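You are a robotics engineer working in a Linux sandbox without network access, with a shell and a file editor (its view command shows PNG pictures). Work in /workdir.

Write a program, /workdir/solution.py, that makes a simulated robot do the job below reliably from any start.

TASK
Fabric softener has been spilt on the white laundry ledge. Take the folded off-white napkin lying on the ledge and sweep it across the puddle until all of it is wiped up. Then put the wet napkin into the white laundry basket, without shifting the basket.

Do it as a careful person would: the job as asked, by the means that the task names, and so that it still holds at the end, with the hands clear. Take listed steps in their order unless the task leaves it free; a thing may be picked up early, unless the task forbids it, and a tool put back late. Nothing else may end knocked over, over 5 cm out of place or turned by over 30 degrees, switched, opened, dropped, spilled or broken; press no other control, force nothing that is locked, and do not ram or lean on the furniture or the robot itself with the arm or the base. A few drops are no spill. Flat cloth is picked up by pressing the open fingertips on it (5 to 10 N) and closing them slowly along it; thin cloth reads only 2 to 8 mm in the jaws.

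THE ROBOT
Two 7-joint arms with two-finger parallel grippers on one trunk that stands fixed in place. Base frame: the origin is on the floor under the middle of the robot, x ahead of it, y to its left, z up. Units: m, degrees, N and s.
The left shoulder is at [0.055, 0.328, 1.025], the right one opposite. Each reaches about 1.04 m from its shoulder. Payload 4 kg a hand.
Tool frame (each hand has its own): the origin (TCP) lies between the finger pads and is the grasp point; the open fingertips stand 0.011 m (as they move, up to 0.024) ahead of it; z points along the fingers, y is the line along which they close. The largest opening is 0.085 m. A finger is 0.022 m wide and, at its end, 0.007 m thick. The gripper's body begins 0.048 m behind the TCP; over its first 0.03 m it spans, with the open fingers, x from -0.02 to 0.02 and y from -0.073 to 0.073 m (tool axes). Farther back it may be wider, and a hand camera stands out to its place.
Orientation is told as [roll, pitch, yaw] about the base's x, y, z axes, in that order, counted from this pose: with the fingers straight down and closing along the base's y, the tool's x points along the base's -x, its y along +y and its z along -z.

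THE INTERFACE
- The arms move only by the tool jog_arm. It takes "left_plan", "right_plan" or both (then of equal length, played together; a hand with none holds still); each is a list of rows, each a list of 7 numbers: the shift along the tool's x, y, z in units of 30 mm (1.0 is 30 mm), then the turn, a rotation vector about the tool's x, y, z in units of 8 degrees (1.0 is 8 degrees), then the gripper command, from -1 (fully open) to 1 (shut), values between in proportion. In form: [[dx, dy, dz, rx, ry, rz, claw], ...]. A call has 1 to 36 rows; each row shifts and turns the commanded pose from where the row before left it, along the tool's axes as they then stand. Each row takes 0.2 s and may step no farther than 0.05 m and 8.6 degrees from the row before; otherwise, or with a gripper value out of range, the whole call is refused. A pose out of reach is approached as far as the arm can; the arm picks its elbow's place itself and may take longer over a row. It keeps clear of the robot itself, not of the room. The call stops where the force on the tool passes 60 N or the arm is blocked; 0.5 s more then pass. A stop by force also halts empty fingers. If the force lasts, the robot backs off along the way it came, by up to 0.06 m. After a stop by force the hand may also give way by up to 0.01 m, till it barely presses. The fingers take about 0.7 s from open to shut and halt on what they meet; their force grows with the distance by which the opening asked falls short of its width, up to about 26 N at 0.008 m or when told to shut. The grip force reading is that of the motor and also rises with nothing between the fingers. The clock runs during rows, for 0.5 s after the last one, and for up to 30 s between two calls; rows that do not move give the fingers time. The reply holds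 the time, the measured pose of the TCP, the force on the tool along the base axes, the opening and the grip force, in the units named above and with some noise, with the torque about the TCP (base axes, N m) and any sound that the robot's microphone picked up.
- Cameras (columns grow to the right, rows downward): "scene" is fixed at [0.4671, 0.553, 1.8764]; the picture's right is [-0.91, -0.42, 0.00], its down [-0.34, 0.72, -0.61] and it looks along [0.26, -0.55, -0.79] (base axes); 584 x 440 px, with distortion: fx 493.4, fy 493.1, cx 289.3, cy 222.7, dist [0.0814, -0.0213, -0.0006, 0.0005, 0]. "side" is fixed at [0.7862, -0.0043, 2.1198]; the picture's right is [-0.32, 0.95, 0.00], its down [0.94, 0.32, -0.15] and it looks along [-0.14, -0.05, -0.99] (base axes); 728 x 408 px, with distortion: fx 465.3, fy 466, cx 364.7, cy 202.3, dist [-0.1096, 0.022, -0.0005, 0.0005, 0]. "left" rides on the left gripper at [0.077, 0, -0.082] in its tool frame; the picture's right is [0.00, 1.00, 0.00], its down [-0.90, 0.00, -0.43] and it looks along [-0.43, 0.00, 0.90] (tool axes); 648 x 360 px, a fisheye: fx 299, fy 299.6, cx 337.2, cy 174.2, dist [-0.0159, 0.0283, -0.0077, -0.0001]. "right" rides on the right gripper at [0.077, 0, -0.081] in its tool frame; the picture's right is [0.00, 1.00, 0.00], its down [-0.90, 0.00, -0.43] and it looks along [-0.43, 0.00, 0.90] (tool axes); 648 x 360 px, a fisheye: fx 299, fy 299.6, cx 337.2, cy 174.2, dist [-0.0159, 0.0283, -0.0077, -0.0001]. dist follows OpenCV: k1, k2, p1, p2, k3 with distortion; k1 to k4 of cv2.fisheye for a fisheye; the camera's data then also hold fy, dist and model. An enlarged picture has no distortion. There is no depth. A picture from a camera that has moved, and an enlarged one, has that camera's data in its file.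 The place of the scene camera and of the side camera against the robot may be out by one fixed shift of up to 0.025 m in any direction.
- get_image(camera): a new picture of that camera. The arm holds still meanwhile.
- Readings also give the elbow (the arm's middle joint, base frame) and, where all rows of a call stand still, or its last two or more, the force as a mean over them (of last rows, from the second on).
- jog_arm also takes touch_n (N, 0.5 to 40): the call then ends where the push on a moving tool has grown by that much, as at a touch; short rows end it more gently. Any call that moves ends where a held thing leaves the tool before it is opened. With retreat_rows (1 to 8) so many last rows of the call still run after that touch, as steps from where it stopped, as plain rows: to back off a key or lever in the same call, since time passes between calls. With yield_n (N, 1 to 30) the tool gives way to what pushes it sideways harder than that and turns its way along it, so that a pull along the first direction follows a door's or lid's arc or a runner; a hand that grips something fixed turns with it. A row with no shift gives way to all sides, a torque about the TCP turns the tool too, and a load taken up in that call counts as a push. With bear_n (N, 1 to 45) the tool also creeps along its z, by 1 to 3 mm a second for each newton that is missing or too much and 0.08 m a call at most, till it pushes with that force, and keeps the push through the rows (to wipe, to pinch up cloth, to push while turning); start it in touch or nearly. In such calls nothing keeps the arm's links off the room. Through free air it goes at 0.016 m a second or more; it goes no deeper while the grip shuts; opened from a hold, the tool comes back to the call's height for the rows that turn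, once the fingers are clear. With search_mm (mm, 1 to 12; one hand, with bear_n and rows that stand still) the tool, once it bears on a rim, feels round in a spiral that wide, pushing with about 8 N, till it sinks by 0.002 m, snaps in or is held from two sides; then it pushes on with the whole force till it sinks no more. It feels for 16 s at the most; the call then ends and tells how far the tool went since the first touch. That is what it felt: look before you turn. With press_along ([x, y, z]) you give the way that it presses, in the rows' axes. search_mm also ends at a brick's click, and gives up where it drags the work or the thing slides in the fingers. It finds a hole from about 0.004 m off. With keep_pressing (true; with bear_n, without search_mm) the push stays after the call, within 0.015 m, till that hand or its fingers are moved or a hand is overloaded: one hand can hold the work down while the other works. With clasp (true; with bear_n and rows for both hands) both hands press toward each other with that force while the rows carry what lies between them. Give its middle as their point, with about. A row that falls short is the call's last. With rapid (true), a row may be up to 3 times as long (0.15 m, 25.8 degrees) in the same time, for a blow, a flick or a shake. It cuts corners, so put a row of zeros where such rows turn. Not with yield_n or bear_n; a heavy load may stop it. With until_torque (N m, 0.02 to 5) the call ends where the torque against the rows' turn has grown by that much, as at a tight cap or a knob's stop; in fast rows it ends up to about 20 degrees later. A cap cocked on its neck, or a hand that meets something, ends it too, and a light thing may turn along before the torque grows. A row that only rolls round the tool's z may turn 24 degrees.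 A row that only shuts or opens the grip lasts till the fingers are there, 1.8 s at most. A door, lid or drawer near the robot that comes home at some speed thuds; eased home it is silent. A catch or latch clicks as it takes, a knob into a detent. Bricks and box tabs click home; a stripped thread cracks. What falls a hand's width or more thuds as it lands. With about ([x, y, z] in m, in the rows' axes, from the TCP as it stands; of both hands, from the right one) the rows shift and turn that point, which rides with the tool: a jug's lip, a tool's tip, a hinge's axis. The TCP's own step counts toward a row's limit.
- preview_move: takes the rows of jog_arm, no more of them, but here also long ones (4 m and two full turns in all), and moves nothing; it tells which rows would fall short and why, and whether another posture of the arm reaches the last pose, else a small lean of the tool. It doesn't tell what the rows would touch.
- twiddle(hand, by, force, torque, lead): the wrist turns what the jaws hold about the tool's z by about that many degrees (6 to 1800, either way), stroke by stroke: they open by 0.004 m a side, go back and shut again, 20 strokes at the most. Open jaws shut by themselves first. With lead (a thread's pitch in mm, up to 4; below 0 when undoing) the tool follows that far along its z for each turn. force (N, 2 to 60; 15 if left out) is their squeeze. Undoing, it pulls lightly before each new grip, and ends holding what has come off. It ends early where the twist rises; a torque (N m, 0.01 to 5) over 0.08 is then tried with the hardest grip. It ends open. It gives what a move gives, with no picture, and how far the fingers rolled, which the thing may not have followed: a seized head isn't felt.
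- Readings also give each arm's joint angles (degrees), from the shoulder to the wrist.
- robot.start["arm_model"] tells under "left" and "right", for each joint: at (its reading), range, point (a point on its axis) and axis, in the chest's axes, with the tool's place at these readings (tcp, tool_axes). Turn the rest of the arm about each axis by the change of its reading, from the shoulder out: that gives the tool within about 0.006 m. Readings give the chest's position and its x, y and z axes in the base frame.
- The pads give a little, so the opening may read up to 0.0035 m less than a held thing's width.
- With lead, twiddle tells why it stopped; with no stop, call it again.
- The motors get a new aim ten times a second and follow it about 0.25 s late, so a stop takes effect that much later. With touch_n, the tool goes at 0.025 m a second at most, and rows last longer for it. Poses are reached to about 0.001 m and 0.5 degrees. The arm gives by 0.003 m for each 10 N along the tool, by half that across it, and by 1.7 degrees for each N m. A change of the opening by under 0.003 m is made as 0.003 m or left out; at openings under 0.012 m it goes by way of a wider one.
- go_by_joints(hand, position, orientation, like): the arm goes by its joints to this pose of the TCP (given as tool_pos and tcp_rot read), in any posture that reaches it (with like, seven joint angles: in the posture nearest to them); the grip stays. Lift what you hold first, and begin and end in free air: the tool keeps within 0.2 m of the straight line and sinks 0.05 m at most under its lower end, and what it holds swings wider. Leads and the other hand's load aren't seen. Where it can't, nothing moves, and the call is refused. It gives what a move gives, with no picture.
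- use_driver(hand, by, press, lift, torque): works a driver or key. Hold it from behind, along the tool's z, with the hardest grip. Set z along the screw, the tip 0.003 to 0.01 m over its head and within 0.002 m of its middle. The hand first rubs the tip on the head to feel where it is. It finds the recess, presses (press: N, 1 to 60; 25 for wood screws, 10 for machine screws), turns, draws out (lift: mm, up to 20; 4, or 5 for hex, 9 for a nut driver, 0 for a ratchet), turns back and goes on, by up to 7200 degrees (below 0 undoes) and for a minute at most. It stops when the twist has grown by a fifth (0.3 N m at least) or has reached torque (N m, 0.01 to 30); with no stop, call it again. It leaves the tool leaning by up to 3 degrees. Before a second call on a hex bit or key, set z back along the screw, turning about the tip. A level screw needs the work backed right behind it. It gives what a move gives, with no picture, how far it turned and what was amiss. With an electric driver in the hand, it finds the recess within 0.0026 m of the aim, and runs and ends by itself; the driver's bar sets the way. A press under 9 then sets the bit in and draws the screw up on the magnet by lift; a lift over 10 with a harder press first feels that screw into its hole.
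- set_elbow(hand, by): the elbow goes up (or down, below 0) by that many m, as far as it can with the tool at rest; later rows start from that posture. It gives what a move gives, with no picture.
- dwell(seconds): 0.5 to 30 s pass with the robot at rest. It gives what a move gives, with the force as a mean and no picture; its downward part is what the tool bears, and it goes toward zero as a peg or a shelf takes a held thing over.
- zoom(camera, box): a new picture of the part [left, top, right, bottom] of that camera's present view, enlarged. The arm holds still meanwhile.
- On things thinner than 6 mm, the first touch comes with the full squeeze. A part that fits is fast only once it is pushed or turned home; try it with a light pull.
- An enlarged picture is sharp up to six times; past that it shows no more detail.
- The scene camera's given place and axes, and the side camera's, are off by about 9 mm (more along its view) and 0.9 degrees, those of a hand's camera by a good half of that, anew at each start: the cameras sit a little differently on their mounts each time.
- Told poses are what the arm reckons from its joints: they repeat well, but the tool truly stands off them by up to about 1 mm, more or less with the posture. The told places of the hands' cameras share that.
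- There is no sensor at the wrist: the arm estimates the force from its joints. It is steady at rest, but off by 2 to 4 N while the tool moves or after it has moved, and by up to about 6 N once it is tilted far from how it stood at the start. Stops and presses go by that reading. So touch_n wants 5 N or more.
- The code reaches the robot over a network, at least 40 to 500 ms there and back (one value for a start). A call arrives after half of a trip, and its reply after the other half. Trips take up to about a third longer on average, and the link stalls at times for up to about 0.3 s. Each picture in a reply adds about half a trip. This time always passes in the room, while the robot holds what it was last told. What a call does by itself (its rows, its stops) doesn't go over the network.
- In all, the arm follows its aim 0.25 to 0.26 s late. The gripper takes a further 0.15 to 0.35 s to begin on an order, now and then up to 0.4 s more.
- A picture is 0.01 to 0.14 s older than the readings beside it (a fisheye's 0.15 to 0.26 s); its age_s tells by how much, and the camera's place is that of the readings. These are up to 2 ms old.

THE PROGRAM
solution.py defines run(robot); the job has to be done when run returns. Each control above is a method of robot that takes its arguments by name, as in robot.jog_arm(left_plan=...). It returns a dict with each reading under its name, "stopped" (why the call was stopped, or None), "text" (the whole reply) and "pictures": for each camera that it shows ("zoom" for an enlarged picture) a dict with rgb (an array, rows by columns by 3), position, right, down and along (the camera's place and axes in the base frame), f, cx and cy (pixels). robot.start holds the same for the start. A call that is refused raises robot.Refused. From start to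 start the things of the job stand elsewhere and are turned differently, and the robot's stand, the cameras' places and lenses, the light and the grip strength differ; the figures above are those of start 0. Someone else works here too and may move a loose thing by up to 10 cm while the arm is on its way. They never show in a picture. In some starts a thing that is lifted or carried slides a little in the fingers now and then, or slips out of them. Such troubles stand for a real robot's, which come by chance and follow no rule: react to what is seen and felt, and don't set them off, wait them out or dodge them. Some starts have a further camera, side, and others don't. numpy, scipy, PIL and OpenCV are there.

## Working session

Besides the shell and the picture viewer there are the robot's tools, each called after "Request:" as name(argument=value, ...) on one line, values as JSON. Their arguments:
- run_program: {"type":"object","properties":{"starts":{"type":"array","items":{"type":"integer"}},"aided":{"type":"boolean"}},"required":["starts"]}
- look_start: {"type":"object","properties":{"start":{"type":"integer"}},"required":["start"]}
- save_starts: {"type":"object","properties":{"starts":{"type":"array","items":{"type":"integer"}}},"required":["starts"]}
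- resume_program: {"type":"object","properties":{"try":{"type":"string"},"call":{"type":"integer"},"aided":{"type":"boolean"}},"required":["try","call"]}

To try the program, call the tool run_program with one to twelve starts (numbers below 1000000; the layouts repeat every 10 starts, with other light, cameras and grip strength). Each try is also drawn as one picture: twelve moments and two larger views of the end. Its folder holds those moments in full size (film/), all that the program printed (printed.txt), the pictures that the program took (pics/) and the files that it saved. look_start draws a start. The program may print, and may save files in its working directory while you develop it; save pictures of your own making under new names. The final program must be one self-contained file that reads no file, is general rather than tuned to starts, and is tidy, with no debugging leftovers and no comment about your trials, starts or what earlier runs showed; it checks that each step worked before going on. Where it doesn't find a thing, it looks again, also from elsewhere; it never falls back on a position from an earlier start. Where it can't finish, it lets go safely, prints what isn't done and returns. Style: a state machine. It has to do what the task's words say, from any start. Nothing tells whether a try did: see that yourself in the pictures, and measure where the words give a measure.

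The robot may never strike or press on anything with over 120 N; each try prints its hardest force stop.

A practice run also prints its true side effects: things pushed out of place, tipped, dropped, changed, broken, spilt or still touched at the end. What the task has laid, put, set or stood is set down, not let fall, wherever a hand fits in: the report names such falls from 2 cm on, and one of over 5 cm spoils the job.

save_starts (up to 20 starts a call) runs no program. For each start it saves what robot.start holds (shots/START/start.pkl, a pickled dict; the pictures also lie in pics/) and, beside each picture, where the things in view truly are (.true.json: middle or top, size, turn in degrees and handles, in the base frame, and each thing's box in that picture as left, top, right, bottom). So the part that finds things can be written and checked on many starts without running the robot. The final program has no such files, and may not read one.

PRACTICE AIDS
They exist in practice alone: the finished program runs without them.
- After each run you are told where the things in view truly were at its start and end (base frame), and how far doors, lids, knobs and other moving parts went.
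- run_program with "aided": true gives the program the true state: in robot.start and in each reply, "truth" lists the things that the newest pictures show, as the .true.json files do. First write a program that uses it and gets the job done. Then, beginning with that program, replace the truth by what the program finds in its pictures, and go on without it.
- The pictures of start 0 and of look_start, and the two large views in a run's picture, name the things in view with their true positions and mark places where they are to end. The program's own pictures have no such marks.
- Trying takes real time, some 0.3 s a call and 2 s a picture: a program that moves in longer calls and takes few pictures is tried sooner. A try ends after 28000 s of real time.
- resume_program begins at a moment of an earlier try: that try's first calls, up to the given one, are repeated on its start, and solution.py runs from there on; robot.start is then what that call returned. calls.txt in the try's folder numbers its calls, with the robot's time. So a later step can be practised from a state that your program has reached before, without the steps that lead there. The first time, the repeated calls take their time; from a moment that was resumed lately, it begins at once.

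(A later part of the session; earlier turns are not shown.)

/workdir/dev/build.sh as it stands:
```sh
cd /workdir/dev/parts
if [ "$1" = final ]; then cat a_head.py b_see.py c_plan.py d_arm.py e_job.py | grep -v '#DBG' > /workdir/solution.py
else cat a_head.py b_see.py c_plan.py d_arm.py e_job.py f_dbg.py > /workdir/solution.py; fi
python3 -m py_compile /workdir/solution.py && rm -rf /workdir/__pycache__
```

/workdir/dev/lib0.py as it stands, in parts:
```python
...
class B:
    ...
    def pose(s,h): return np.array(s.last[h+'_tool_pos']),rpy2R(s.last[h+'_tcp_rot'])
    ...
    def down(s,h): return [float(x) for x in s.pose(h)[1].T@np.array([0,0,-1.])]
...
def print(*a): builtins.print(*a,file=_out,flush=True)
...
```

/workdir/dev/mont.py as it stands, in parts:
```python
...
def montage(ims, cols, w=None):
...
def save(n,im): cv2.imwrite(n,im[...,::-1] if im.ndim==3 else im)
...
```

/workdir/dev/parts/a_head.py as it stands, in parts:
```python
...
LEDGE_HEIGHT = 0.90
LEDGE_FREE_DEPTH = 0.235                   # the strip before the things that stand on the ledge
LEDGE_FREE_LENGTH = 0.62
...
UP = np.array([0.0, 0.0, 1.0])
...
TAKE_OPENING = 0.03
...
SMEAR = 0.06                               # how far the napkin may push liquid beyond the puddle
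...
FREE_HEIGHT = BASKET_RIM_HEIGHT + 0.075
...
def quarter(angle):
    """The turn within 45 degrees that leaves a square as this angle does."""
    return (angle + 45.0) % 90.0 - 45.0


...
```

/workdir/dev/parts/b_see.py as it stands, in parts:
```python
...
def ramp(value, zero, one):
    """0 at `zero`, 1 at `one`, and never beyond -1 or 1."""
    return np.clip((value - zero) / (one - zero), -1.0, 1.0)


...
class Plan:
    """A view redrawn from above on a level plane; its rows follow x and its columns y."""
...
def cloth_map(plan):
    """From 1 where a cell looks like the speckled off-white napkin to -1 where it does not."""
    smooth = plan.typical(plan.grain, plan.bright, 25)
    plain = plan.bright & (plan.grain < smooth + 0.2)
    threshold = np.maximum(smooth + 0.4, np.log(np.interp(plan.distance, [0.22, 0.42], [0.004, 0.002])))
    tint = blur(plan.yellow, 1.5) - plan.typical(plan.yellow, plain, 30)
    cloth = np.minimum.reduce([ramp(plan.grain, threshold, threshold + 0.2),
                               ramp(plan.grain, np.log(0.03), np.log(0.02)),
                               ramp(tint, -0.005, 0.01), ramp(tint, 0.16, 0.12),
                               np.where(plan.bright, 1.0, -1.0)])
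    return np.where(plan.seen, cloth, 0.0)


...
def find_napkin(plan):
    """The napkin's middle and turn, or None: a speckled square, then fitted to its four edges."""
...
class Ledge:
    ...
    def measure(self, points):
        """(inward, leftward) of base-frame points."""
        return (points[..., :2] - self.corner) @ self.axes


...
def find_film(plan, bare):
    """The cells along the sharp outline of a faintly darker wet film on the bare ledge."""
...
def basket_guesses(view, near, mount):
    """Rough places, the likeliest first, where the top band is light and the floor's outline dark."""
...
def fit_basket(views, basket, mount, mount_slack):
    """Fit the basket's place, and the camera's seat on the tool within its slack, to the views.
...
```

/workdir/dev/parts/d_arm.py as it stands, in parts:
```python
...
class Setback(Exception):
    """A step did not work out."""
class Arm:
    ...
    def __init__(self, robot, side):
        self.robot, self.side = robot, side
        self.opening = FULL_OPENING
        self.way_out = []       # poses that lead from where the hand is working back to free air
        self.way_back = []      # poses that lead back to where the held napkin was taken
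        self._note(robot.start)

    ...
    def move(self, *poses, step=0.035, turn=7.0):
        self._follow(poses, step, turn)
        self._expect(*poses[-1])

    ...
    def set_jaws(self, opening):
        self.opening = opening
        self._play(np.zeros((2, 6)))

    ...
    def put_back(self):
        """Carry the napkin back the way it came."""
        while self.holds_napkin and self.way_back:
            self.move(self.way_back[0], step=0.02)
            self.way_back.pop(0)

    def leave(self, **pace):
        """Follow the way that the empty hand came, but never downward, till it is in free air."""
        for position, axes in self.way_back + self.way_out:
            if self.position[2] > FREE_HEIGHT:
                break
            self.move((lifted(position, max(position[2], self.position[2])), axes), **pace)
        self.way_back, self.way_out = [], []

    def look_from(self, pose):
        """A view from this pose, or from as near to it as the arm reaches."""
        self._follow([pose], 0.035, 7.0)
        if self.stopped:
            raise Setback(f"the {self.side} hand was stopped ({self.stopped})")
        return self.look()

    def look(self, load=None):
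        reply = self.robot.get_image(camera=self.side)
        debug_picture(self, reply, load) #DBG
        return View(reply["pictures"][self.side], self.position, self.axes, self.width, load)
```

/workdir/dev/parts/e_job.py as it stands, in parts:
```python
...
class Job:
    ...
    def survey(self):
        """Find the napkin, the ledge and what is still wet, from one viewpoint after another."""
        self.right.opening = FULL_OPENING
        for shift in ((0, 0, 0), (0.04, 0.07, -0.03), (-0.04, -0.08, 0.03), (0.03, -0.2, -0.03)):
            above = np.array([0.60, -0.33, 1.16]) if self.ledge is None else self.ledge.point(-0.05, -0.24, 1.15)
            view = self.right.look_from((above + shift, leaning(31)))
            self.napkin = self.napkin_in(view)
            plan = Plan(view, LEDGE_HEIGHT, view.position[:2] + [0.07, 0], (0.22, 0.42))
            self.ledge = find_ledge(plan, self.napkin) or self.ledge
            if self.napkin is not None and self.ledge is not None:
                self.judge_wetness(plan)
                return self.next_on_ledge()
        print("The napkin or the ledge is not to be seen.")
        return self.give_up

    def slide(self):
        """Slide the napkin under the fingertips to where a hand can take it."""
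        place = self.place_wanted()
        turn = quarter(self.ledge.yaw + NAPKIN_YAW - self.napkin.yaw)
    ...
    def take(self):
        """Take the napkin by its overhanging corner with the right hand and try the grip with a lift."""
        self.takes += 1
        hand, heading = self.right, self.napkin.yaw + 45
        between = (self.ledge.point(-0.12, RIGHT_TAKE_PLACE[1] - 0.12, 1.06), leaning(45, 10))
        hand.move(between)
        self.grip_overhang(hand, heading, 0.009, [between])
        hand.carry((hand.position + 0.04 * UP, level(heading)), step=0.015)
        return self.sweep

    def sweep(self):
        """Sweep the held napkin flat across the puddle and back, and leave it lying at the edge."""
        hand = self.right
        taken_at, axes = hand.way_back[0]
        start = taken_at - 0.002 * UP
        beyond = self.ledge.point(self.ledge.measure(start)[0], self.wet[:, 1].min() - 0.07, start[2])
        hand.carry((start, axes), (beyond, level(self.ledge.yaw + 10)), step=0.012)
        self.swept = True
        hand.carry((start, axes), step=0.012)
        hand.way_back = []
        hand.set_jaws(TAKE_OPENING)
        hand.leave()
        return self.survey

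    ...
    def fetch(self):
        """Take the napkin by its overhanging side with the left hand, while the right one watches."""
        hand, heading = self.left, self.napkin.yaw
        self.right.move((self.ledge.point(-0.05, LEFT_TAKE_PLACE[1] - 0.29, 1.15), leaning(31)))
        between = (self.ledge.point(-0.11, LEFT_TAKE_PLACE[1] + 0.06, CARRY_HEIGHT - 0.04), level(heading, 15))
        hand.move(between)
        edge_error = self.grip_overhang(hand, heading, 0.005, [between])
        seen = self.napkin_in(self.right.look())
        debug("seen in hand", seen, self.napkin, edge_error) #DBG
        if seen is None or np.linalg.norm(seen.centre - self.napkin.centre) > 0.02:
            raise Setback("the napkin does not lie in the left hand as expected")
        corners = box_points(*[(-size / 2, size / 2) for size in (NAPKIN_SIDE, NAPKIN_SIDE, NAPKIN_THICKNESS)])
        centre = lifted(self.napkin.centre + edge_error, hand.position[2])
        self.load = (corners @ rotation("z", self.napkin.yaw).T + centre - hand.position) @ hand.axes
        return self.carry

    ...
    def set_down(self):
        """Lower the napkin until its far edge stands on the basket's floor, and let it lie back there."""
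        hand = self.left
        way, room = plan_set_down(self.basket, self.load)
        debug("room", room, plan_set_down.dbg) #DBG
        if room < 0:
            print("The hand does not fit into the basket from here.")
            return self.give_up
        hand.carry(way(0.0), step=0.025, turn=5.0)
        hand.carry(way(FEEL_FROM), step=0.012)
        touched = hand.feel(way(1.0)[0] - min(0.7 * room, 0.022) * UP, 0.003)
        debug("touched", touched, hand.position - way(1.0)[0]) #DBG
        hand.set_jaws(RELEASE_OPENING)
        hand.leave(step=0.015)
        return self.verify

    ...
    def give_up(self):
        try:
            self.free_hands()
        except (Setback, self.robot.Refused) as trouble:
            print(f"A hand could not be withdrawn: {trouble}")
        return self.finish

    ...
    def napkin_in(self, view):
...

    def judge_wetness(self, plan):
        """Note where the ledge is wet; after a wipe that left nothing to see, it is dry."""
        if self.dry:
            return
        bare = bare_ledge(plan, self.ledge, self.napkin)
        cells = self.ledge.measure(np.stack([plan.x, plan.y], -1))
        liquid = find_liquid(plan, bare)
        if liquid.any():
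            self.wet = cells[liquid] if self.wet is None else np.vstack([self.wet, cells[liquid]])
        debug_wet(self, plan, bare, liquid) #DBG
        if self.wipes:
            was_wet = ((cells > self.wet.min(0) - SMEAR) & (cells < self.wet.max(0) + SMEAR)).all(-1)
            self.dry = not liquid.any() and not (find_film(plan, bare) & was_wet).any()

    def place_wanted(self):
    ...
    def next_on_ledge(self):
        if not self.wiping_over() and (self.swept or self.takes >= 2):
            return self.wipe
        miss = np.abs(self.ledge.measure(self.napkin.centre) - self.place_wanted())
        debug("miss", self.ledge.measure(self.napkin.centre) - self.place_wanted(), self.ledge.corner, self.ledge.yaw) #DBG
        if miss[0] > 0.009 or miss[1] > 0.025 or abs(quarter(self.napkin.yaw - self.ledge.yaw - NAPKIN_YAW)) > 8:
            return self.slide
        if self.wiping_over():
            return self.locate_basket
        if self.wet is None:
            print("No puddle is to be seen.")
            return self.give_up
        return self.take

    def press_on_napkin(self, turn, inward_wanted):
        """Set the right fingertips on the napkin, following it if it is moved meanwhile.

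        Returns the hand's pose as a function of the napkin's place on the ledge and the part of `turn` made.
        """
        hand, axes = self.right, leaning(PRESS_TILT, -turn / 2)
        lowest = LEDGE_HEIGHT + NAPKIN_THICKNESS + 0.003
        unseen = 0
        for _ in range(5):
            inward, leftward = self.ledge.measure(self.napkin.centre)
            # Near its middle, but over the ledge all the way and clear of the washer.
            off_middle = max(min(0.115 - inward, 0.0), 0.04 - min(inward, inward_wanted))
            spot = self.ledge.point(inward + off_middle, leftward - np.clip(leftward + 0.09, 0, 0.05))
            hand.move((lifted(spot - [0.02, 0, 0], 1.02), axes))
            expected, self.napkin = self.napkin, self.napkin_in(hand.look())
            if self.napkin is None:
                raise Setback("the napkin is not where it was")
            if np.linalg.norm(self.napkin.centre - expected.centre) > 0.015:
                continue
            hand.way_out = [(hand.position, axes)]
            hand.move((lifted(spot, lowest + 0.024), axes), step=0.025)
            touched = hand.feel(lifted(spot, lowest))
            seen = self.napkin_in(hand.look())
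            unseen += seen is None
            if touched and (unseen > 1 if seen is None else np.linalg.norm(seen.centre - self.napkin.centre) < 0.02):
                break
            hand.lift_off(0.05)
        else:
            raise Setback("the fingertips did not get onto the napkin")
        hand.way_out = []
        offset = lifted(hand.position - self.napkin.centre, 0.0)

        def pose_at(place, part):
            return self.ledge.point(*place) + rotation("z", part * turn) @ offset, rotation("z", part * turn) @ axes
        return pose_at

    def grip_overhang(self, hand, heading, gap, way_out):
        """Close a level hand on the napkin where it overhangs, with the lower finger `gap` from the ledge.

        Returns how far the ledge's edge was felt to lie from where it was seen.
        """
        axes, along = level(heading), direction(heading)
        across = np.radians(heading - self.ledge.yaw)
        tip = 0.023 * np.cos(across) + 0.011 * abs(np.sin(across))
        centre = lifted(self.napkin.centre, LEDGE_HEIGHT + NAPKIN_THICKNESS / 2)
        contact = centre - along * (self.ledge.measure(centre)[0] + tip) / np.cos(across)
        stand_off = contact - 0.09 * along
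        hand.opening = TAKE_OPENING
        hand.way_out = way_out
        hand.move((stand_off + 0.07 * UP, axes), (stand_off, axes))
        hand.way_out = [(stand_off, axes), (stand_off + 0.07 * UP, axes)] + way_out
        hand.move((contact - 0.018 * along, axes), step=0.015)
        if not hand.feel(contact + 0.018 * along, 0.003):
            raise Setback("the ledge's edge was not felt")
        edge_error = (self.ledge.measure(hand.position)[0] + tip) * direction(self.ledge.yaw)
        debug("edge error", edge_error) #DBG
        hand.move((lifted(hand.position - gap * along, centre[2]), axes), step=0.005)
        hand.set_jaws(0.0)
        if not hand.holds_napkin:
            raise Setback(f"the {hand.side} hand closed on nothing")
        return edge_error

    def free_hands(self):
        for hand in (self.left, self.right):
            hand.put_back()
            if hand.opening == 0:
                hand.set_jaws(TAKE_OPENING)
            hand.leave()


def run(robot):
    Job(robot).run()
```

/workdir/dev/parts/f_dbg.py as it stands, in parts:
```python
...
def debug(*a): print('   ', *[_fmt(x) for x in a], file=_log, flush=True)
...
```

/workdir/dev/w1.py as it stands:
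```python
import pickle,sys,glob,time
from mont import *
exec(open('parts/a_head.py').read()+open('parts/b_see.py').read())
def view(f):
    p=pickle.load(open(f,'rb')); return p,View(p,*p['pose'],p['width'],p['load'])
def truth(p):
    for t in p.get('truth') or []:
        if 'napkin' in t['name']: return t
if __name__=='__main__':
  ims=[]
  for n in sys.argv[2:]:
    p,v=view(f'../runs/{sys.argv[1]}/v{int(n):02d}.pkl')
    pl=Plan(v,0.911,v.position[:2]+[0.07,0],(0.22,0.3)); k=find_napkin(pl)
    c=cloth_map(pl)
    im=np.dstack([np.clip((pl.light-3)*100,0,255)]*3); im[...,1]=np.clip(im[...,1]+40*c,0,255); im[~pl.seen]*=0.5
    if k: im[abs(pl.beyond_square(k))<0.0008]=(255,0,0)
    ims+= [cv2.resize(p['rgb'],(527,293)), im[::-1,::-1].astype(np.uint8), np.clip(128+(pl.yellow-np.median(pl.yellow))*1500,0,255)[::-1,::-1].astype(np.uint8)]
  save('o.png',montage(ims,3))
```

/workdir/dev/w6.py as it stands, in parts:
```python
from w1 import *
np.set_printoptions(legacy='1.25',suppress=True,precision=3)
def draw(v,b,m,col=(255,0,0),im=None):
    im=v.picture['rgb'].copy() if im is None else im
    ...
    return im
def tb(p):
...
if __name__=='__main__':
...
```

```bash
cd /workdir/dev && cat > w8.py <<'EOF'
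from w6 import *
def err(b,T): return None if b is None else (np.round((b.centre-T.centre)[:2]*1000).astype(int).tolist(),round(float(b.yaw-T.yaw),1))
ims=[]
for run in ['../runs/014_start33','../runs/014_start39']:
    vs=[view(f) for f in sorted(glob.glob(f'{run}/v*.pkl'))]; vs=[(p,v) for p,v in vs if p['state'] in('find_basket','carry')]
    T=tb(vs[0][0]); b2,m=fit_basket([vs[0][1],vs[1][1]],T,np.zeros(6),0.005)
    g=basket_guesses(vs[2][1],T.centre+[0.05,-0.06,0],m); print([err(x,T) for x in g])
    im=draw(vs[2][1],g[0],m); im=draw(vs[2][1],T,m,(0,200,0),im); im[vs[2][1].free<0.5]//=2; ims.append(im)
for run,ns in (('014_start33',None),('014_start34',None)):
    log=open(f'../runs/{run}/log.txt').read().split('\n')
    for i,l in enumerate(log):
        if 'napkin None' in l:
            print(run,log[i-1],l); n=int(log[i-1].split()[1]); p,v=view(f'../runs/{run}/v{n:02d}.pkl'); im=p['rgb'].copy(); im[v.free<0.5]//=2; last=im
    ims.append(last)
save('o.png',montage(ims,2))
EOF
python3 w8.py; grep -A8 "== slide" ../runs/014_start36/log.txt | grep -E "napkin|TRUE" ; grep miss ../runs/014_start36/log.txt
```

```text
[([70, 30], 5.0), ([70, 20], 0.0), ([70, 20], 10.0), ([60, 40], 15.0), ([70, 30], -5.0), ([50, 30], -10.0), ([-20, 0], -15.0), ([50, -10], 20.0), ([60, 20], -20.0)]
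[([60, 30], 5.0), ([60, 40], 10.0), ([70, 30], -5.0), ([70, 20], 0.0), ([60, 40], 15.0), ([70, 20], -10.0), ([60, 30], -15.0), ([70, 50], 20.0), ([70, 30], -20.0)]
014_start33     pic 3     napkin None (0.591 -0.013 0.529 0.170)
014_start33     pic 5     napkin None (0.593 -0.020 0.520 0.170)
014_start34     pic 3     napkin None (0.623 -0.184 0.450 0.164)
014_start34     pic 5     napkin None (0.001 -1.000 0.312 0.169)
014_start34     pic 12     napkin None (0.567 0.231 0.501 0.162)
014_start34     pic 14     napkin None (0.566 0.142 0.496 0.161)
    napkin (0.778,-0.196,0.0) (0.947 0.995 0.618 0.176)
       TRUE [0.783, -0.203, 0.906] 0.000 0
    napkin (0.784,-0.191,0.0) (0.719 0.607 0.523 0.169)
    napkin (0.741,-0.257,0.0) (0.919 1.000 0.593 0.176)
       TRUE [0.751, -0.258, 0.906] 2.000 0
    napkin (0.757,-0.247,2.5) (0.604 1.000 0.487 0.165)
    napkin (0.691,-0.316,-18.5) (0.919 1.000 0.676 0.176)
    napkin (0.702,-0.310,-19.0) (0.598 1.000 0.537 0.166)
    miss [0.077 0.068] [ 0.65  -0.108] 0.317
    miss [0.006 0.001] [ 0.649 -0.109] 0.466
    miss [0.066 0.064] [ 0.65  -0.106] 0.433
    miss [0.009 0.002] [ 0.652 -0.106] 0.000
    miss [0.001 0.001] [ 0.651 -0.105] -0.007
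```

View /workdir/dev/o.png

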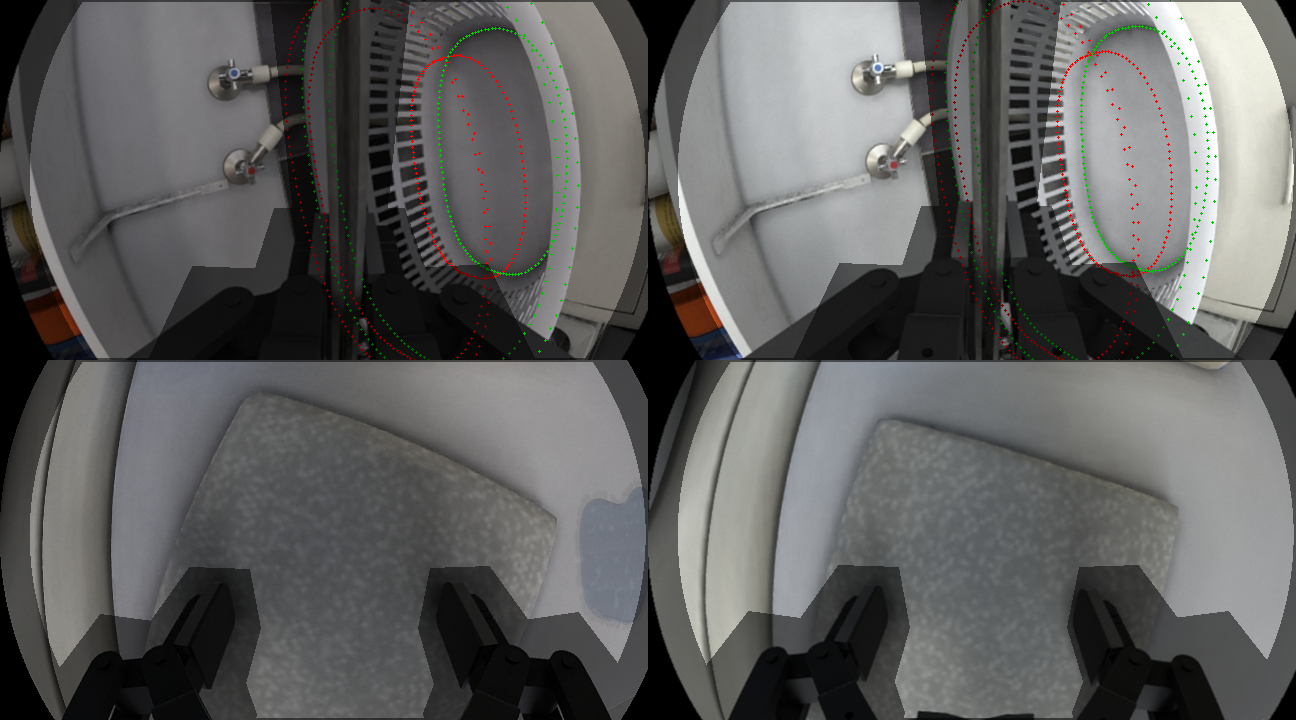

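```bash
cd /workdir && for r in 012_start25 013_start22 013_start27 013_start30 014_start31 014_start33 014_start34 014_start35 014_start36 014_start38 014_start39 014_start45; do echo $r; awk '/== take/{exit} 1' runs/$r/log.txt | grep -E "TRUE|napkin" | sed 's/ *TRUE /T/; s/ *napkin /n/; s/ (.\.... .*//; s/, /,/g; s/\.000//' | tr '\n' ' '; echo; done
```

```text
012_start25
T[0.848,-0.259,0.907] -4 0 n(0.851,-0.260,-4.0) n(0.852,-0.259,-4.0) T[0.796,-0.287,0.907] -3 0 T[0.787,-0.291,0.907] -3 0 nNone n(0.794,-0.290,-3.0) n(0.792,-0.290,-4.5) n(0.790,-0.292,-4.5) T[0.76,-0.318,0.906] -17 0 T[0.76,-0.318,0.907] -17 0 n(0.766,-0.320,-18.0) 
013_start22
T[0.783,-0.319,0.907] -7 0 n(0.780,-0.317,-7.5) n(0.779,-0.318,-8.0) n(0.780,-0.318,-8.0) T[0.714,-0.319,0.906] -18 0 T[0.713,-0.319,0.907] -18 0 n(0.710,-0.318,-17.5) 
013_start27
T[0.794,-0.194,0.907] 1 0 n(0.794,-0.197,0.5) n(0.794,-0.197,1.0) T[0.753,-0.137,0.907] 1 0 T[0.753,-0.137,0.906] 1 0 n(0.761,-0.143,1.0) T[0.753,-0.137,0.907] 1 0 n(0.753,-0.140,0.5) n(0.751,-0.140,0.5) T[0.753,-0.137,0.906] 1 0 nNone T[0.753,-0.137,0.907] 1 0 n(0.753,-0.140,2.0) nNone T[0.712,-0.156,0.906] -15 0 T[0.712,-0.156,0.907] -15 0 n(0.712,-0.158,-15.5) 
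013_start30
T[0.726,-0.221,0.907] -11 0 n(0.728,-0.214,-10.5) n(0.726,-0.218,-11.5) T[0.726,-0.221,0.906] -11 0 n(0.731,-0.215,-11.5) T[0.711,-0.254,0.906] -20 0 T[0.71,-0.254,0.907] -20 0 n(0.711,-0.249,-19.5) 
014_start31
T[0.741,-0.206,0.907] -5 0 n(0.741,-0.204,-5.5) n(0.741,-0.203,-5.0) n(0.740,-0.203,-4.5) T[0.706,-0.214,0.906] -14 0 T[0.706,-0.214,0.907] -14 0 n(0.704,-0.212,-14.5) 
014_start33
T[0.752,-0.303,0.907] -25 0 n(0.757,-0.298,-25.0) n(0.757,-0.299,-25.0) nNone n(0.757,-0.300,-24.0) T[0.752,-0.303,0.906] -25 0 nNone T[0.711,-0.313,0.906] -20 0 T[0.71,-0.313,0.907] -20 0 n(0.714,-0.312,-20.0) 
014_start34
T[0.757,-0.254,0.907] -6 0 n(0.756,-0.253,-7.0) n(0.756,-0.248,-7.0) nNone n(0.756,-0.249,-6.5) T[0.757,-0.254,0.906] -6 0 nNone T[0.715,-0.273,0.906] -21 0 T[0.714,-0.273,0.907] -21 0 n(0.715,-0.273,-22.0) 
014_start35
T[0.848,-0.259,0.907] -4 0 n(0.845,-0.256,-3.0) n(0.846,-0.258,-3.5) nNone n(0.846,-0.258,-3.0) T[0.848,-0.259,0.907] -3 0 nNone T[0.764,-0.298,0.906] -19 0 T[0.763,-0.298,0.907] -19 0 n(0.761,-0.297,-18.5) 
014_start36
T[0.783,-0.203,0.907] 0 0 n(0.782,-0.189,1.0) n(0.778,-0.196,0.0) T[0.783,-0.203,0.906] 0 0 n(0.784,-0.191,0.0) T[0.713,-0.261,0.906] -18 0 T[0.713,-0.261,0.907] -18 0 n(0.711,-0.257,-18.5) 
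014_start38
T[0.784,-0.204,0.907] -16 0 n(0.784,-0.202,-17.0) n(0.784,-0.201,-17.0) n(0.784,-0.201,-16.5) T[0.767,-0.215,0.906] -18 0 T[0.767,-0.215,0.907] -18 0 n(0.768,-0.213,-18.0) 
014_start39
T[0.787,-0.237,0.907] -28 0 n(0.781,-0.232,-28.5) n(0.784,-0.237,-27.5) n(0.786,-0.237,-29.5) T[0.759,-0.259,0.906] -19 0 T[0.759,-0.259,0.907] -19 0 n(0.754,-0.255,-18.5) 
014_start45
T[0.848,-0.259,0.907] -4 0 n(0.840,-0.259,-4.0) n(0.840,-0.260,-4.0) n(0.844,-0.251,-4.0) T[0.763,-0.304,0.906] -19 0 T[0.763,-0.304,0.907] -19 0 n(0.756,-0.305,-19.0) 
```

```bash
cd /workdir/dev && python3 - <<'EOF'
s=open('parts/b_see.py').read()
s=s.replace('''    cloth = np.minimum.reduce([ramp(plan.grain, threshold, threshold + 0.2),''','''    bluest = np.interp(plan.distance, [0.18, 0.23], [-0.07, -0.005])     # the hand's shadow is bluish
    cloth = np.minimum.reduce([ramp(plan.grain, threshold, threshold + 0.2),''')
s=s.replace("ramp(tint, -0.005, 0.01), ramp(tint, 0.16, 0.12)","ramp(tint, bluest, bluest + 0.015), ramp(tint, 0.16, 0.12)")
open('parts/b_see.py','w').write(s)

s=open('parts/d_arm.py').read()
a=s.index("    def leave(self"); b=s.index("    def look_from(self")
s=s[:a]+'''    def rise(self, step=0.035):
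        """Take the empty hand up to free air, the way it came down."""
        way = [pose for pose in self.way_back if pose[0][2] > FREE_HEIGHT] + self.way_out
        if way and self.position[2] < FREE_HEIGHT:
            self.move(way[0], step=step)
        self.way_back, self.way_out = [], []

'''+s[b:]
s=s.replace("# poses that lead from where the hand is working back to free air","# the pose in free air from which the hand came down to the ledge")
open('parts/d_arm.py','w').write(s)

s=open('parts/e_job.py').read()
s=s.replace('''        hand.way_back = []
        hand.set_jaws(TAKE_OPENING)
        hand.leave()
''','''        self.let_go_on_ledge(hand)
''')
s=s.replace("hand.leave(step=0.015)","hand.rise(step=0.015)")
s=s.replace("self.grip_overhang(hand, heading, 0.009, [between])","self.grip_overhang(hand, heading, 0.009, between)")
s=s.replace("self.grip_overhang(hand, heading, 0.005, [between])","self.grip_overhang(hand, heading, 0.005, between)")
s=s.replace("        hand.move(between)\n","")
s=s.replace("def grip_overhang(self, hand, heading, gap, way_out):","def grip_overhang(self, hand, heading, gap, between):")
s=s.replace('''        hand.opening = TAKE_OPENING
        hand.way_out = way_out
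        hand.move((stand_off + 0.07 * UP, axes), (stand_off, axes))
        hand.way_out = [(stand_off, axes), (stand_off + 0.07 * UP, axes)] + way_out
''','''        hand.move(between)
        hand.way_out = [between]
        hand.opening = TAKE_OPENING
        hand.move((stand_off + 0.07 * UP, axes), (stand_off, axes))
''')
a=s.index("    def free_hands(self):"); b=s.index("def run(robot)")
s=s[:a]+'''    def let_go_on_ledge(self, hand):
        """Open the hand, back it off the ledge's edge if it is level there, and take it up."""
        if hand.opening == 0:
            hand.set_jaws(TAKE_OPENING)
        along = hand.axes[:, 2]
        if abs(along[2]) < 0.2 and hand.position[2] < LEDGE_HEIGHT + 0.1:
            clear = hand.position - max(self.ledge.measure(hand.position)[0] + 0.11, 0.0) * along
            hand.move((clear, hand.axes), (clear + 0.07 * UP, hand.axes))
        hand.rise()

    def free_hands(self):
        for hand in (self.left, self.right):
            hand.put_back()
            self.let_go_on_ledge(hand)


'''+s[b:]
s=s.replace("let_go_on_ledge","withdraw")
s=s.replace('''            expected, self.napkin = self.napkin, self.napkin_in(hand.look())
            if self.napkin is None:
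                raise Setback("the napkin is not where it was")
            if np.linalg.norm(self.napkin.centre - expected.centre) > 0.015:
                continue
''','''            seen = self.napkin_in(hand.look())
            if seen is None:
                raise Setback("the napkin is not where it was")
            if self.has_moved(seen):
                self.napkin = seen
                continue
''')
s=s.replace("if touched and (unseen > 1 if seen is None else np.linalg.norm(seen.centre - self.napkin.centre) < 0.02):","if touched and (unseen > 1 if seen is None else not self.has_moved(seen)):")
s=s.replace("if seen is None or np.linalg.norm(seen.centre - self.napkin.centre) > 0.02:","if seen is None or self.has_moved(seen):")
s=s.replace('''    def judge_wetness(self, plan):''','''    def has_moved(self, seen):
        return np.linalg.norm(seen.centre - self.napkin.centre) > 0.022

    def judge_wetness(self, plan):''')
s=s.replace('''            self.dry = not liquid.any() and not (find_film(plan, bare) & was_wet).any()
''','''            debug("zone seen", bare[was_wet].mean()) #DBG
            self.dry = bare[was_wet].mean() > 0.75 and not (liquid | find_film(plan, bare) & was_wet).any()
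''')
s=s.replace('''                self.judge_wetness(plan)
                return self.next_on_ledge()
        print("The napkin or the ledge is not to be seen.")
        return self.give_up
''','''                self.judge_wetness(plan)
                if self.wet is not None:
                    break
        if self.napkin is None or self.ledge is None:
            print("The napkin or the ledge is not to be seen.")
            return self.give_up
        return self.next_on_ledge()
''')
s=s.replace('''        if self.wet is None:
            print("No puddle is to be seen.")
            return self.give_up
''','''        if self.wet is None:
            print("No puddle is to be seen, so the whole free strip of the ledge is wiped.")
            self.wet = np.array([[SMEAR, -2 * SMEAR], [LEDGE_FREE_DEPTH - SMEAR, 3 * SMEAR - LEDGE_FREE_LENGTH]])
''')
open('parts/e_job.py','w').write(s)
EOF
sh build.sh; cat > w9.py <<'EOF'
from w1 import *
bad=0;n=0
for f in sorted(glob.glob('../runs/01[3-9]*/v*.pkl')):
    p,v=view(f)
    if p['side']!='right': continue
    t=truth(p); pl=Plan(v,0.911,v.position[:2]+[0.07,0],(0.22,0.42)); k=find_napkin(pl); n+=1
    if k is None or np.linalg.norm((k.centre-t['centre'])[:2])>0.012 or abs(quarter(k.yaw-t['yaw']))>2.5 or find_napkin.dbg[1]<0.6:
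        print(f[8:],round(v.position[2],2),k and (((k.centre-t['centre'])[:2]*1000).round(0),quarter(k.yaw-t['yaw'])),np.round(find_napkin.dbg,2))
print(n)
EOF
python3 w9.py; for d in ../runs/01[1-4]*; do head -3 $d/log.txt | grep -o " q .*" | cut -c1-42 | tr '\n' ' '; echo; done | sort | uniq -c
```

```text
013_start30/v03.pkl 1.04 (array([ 9., 21.]), np.float64(3.5)) [0.67 0.97 0.48 0.17]
014_start36/v01.pkl 1.27 (array([-1., 14.]), np.float64(1.0)) [1.   1.   0.68 0.17]
014_start36/v03.pkl 1.04 (array([ 2., 15.]), np.float64(0.0)) [0.73 1.   0.52 0.17]
014_start36/v10.pkl 1.04 (array([ 6., 11.]), np.float64(0.5)) [0.6  1.   0.49 0.16]
150
      1  q [ -69   28 -104   90   27   96  147]   q [105 -28  70  93  26  97 146]  
      3  q [-109  -20  -78   90  -20   94 -150]   q [104 -28  70  93  26  96 147]  
      6  q [-109  -20  -78   90  -20   94 -150] E   q [104 -28  70  93  26  96 147] E [ 0.12  
      1  q [101 -24  72  93  23  94 151]   q [ -70   25 -102   90   25   95  150]  
      1  q [101 -24  72  93  23  94 151] E [0.1  0  q [ -70   25 -102   90   25   95  150] E  
      1  q [101 -24  72  93  23  95 151] E [0.1  0  q [ -70   25 -102   90   25   95  150] E  
```

```bash
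cd /workdir/dev && python3 - <<'EOF'
s=open('parts/e_job.py').read()
s=s.replace("        unseen = 0\n","        second_descent = False\n")
s=s.replace('''            unseen += seen is None
            if touched and (unseen > 1 if seen is None else not self.has_moved(seen)):
                break
''','''            if touched and (second_descent or (seen is not None and not self.has_moved(seen))):
                break
            second_descent = True
''')
open('parts/e_job.py','w').write(s)
EOF
sh build.sh
```

```text
(no output)
```

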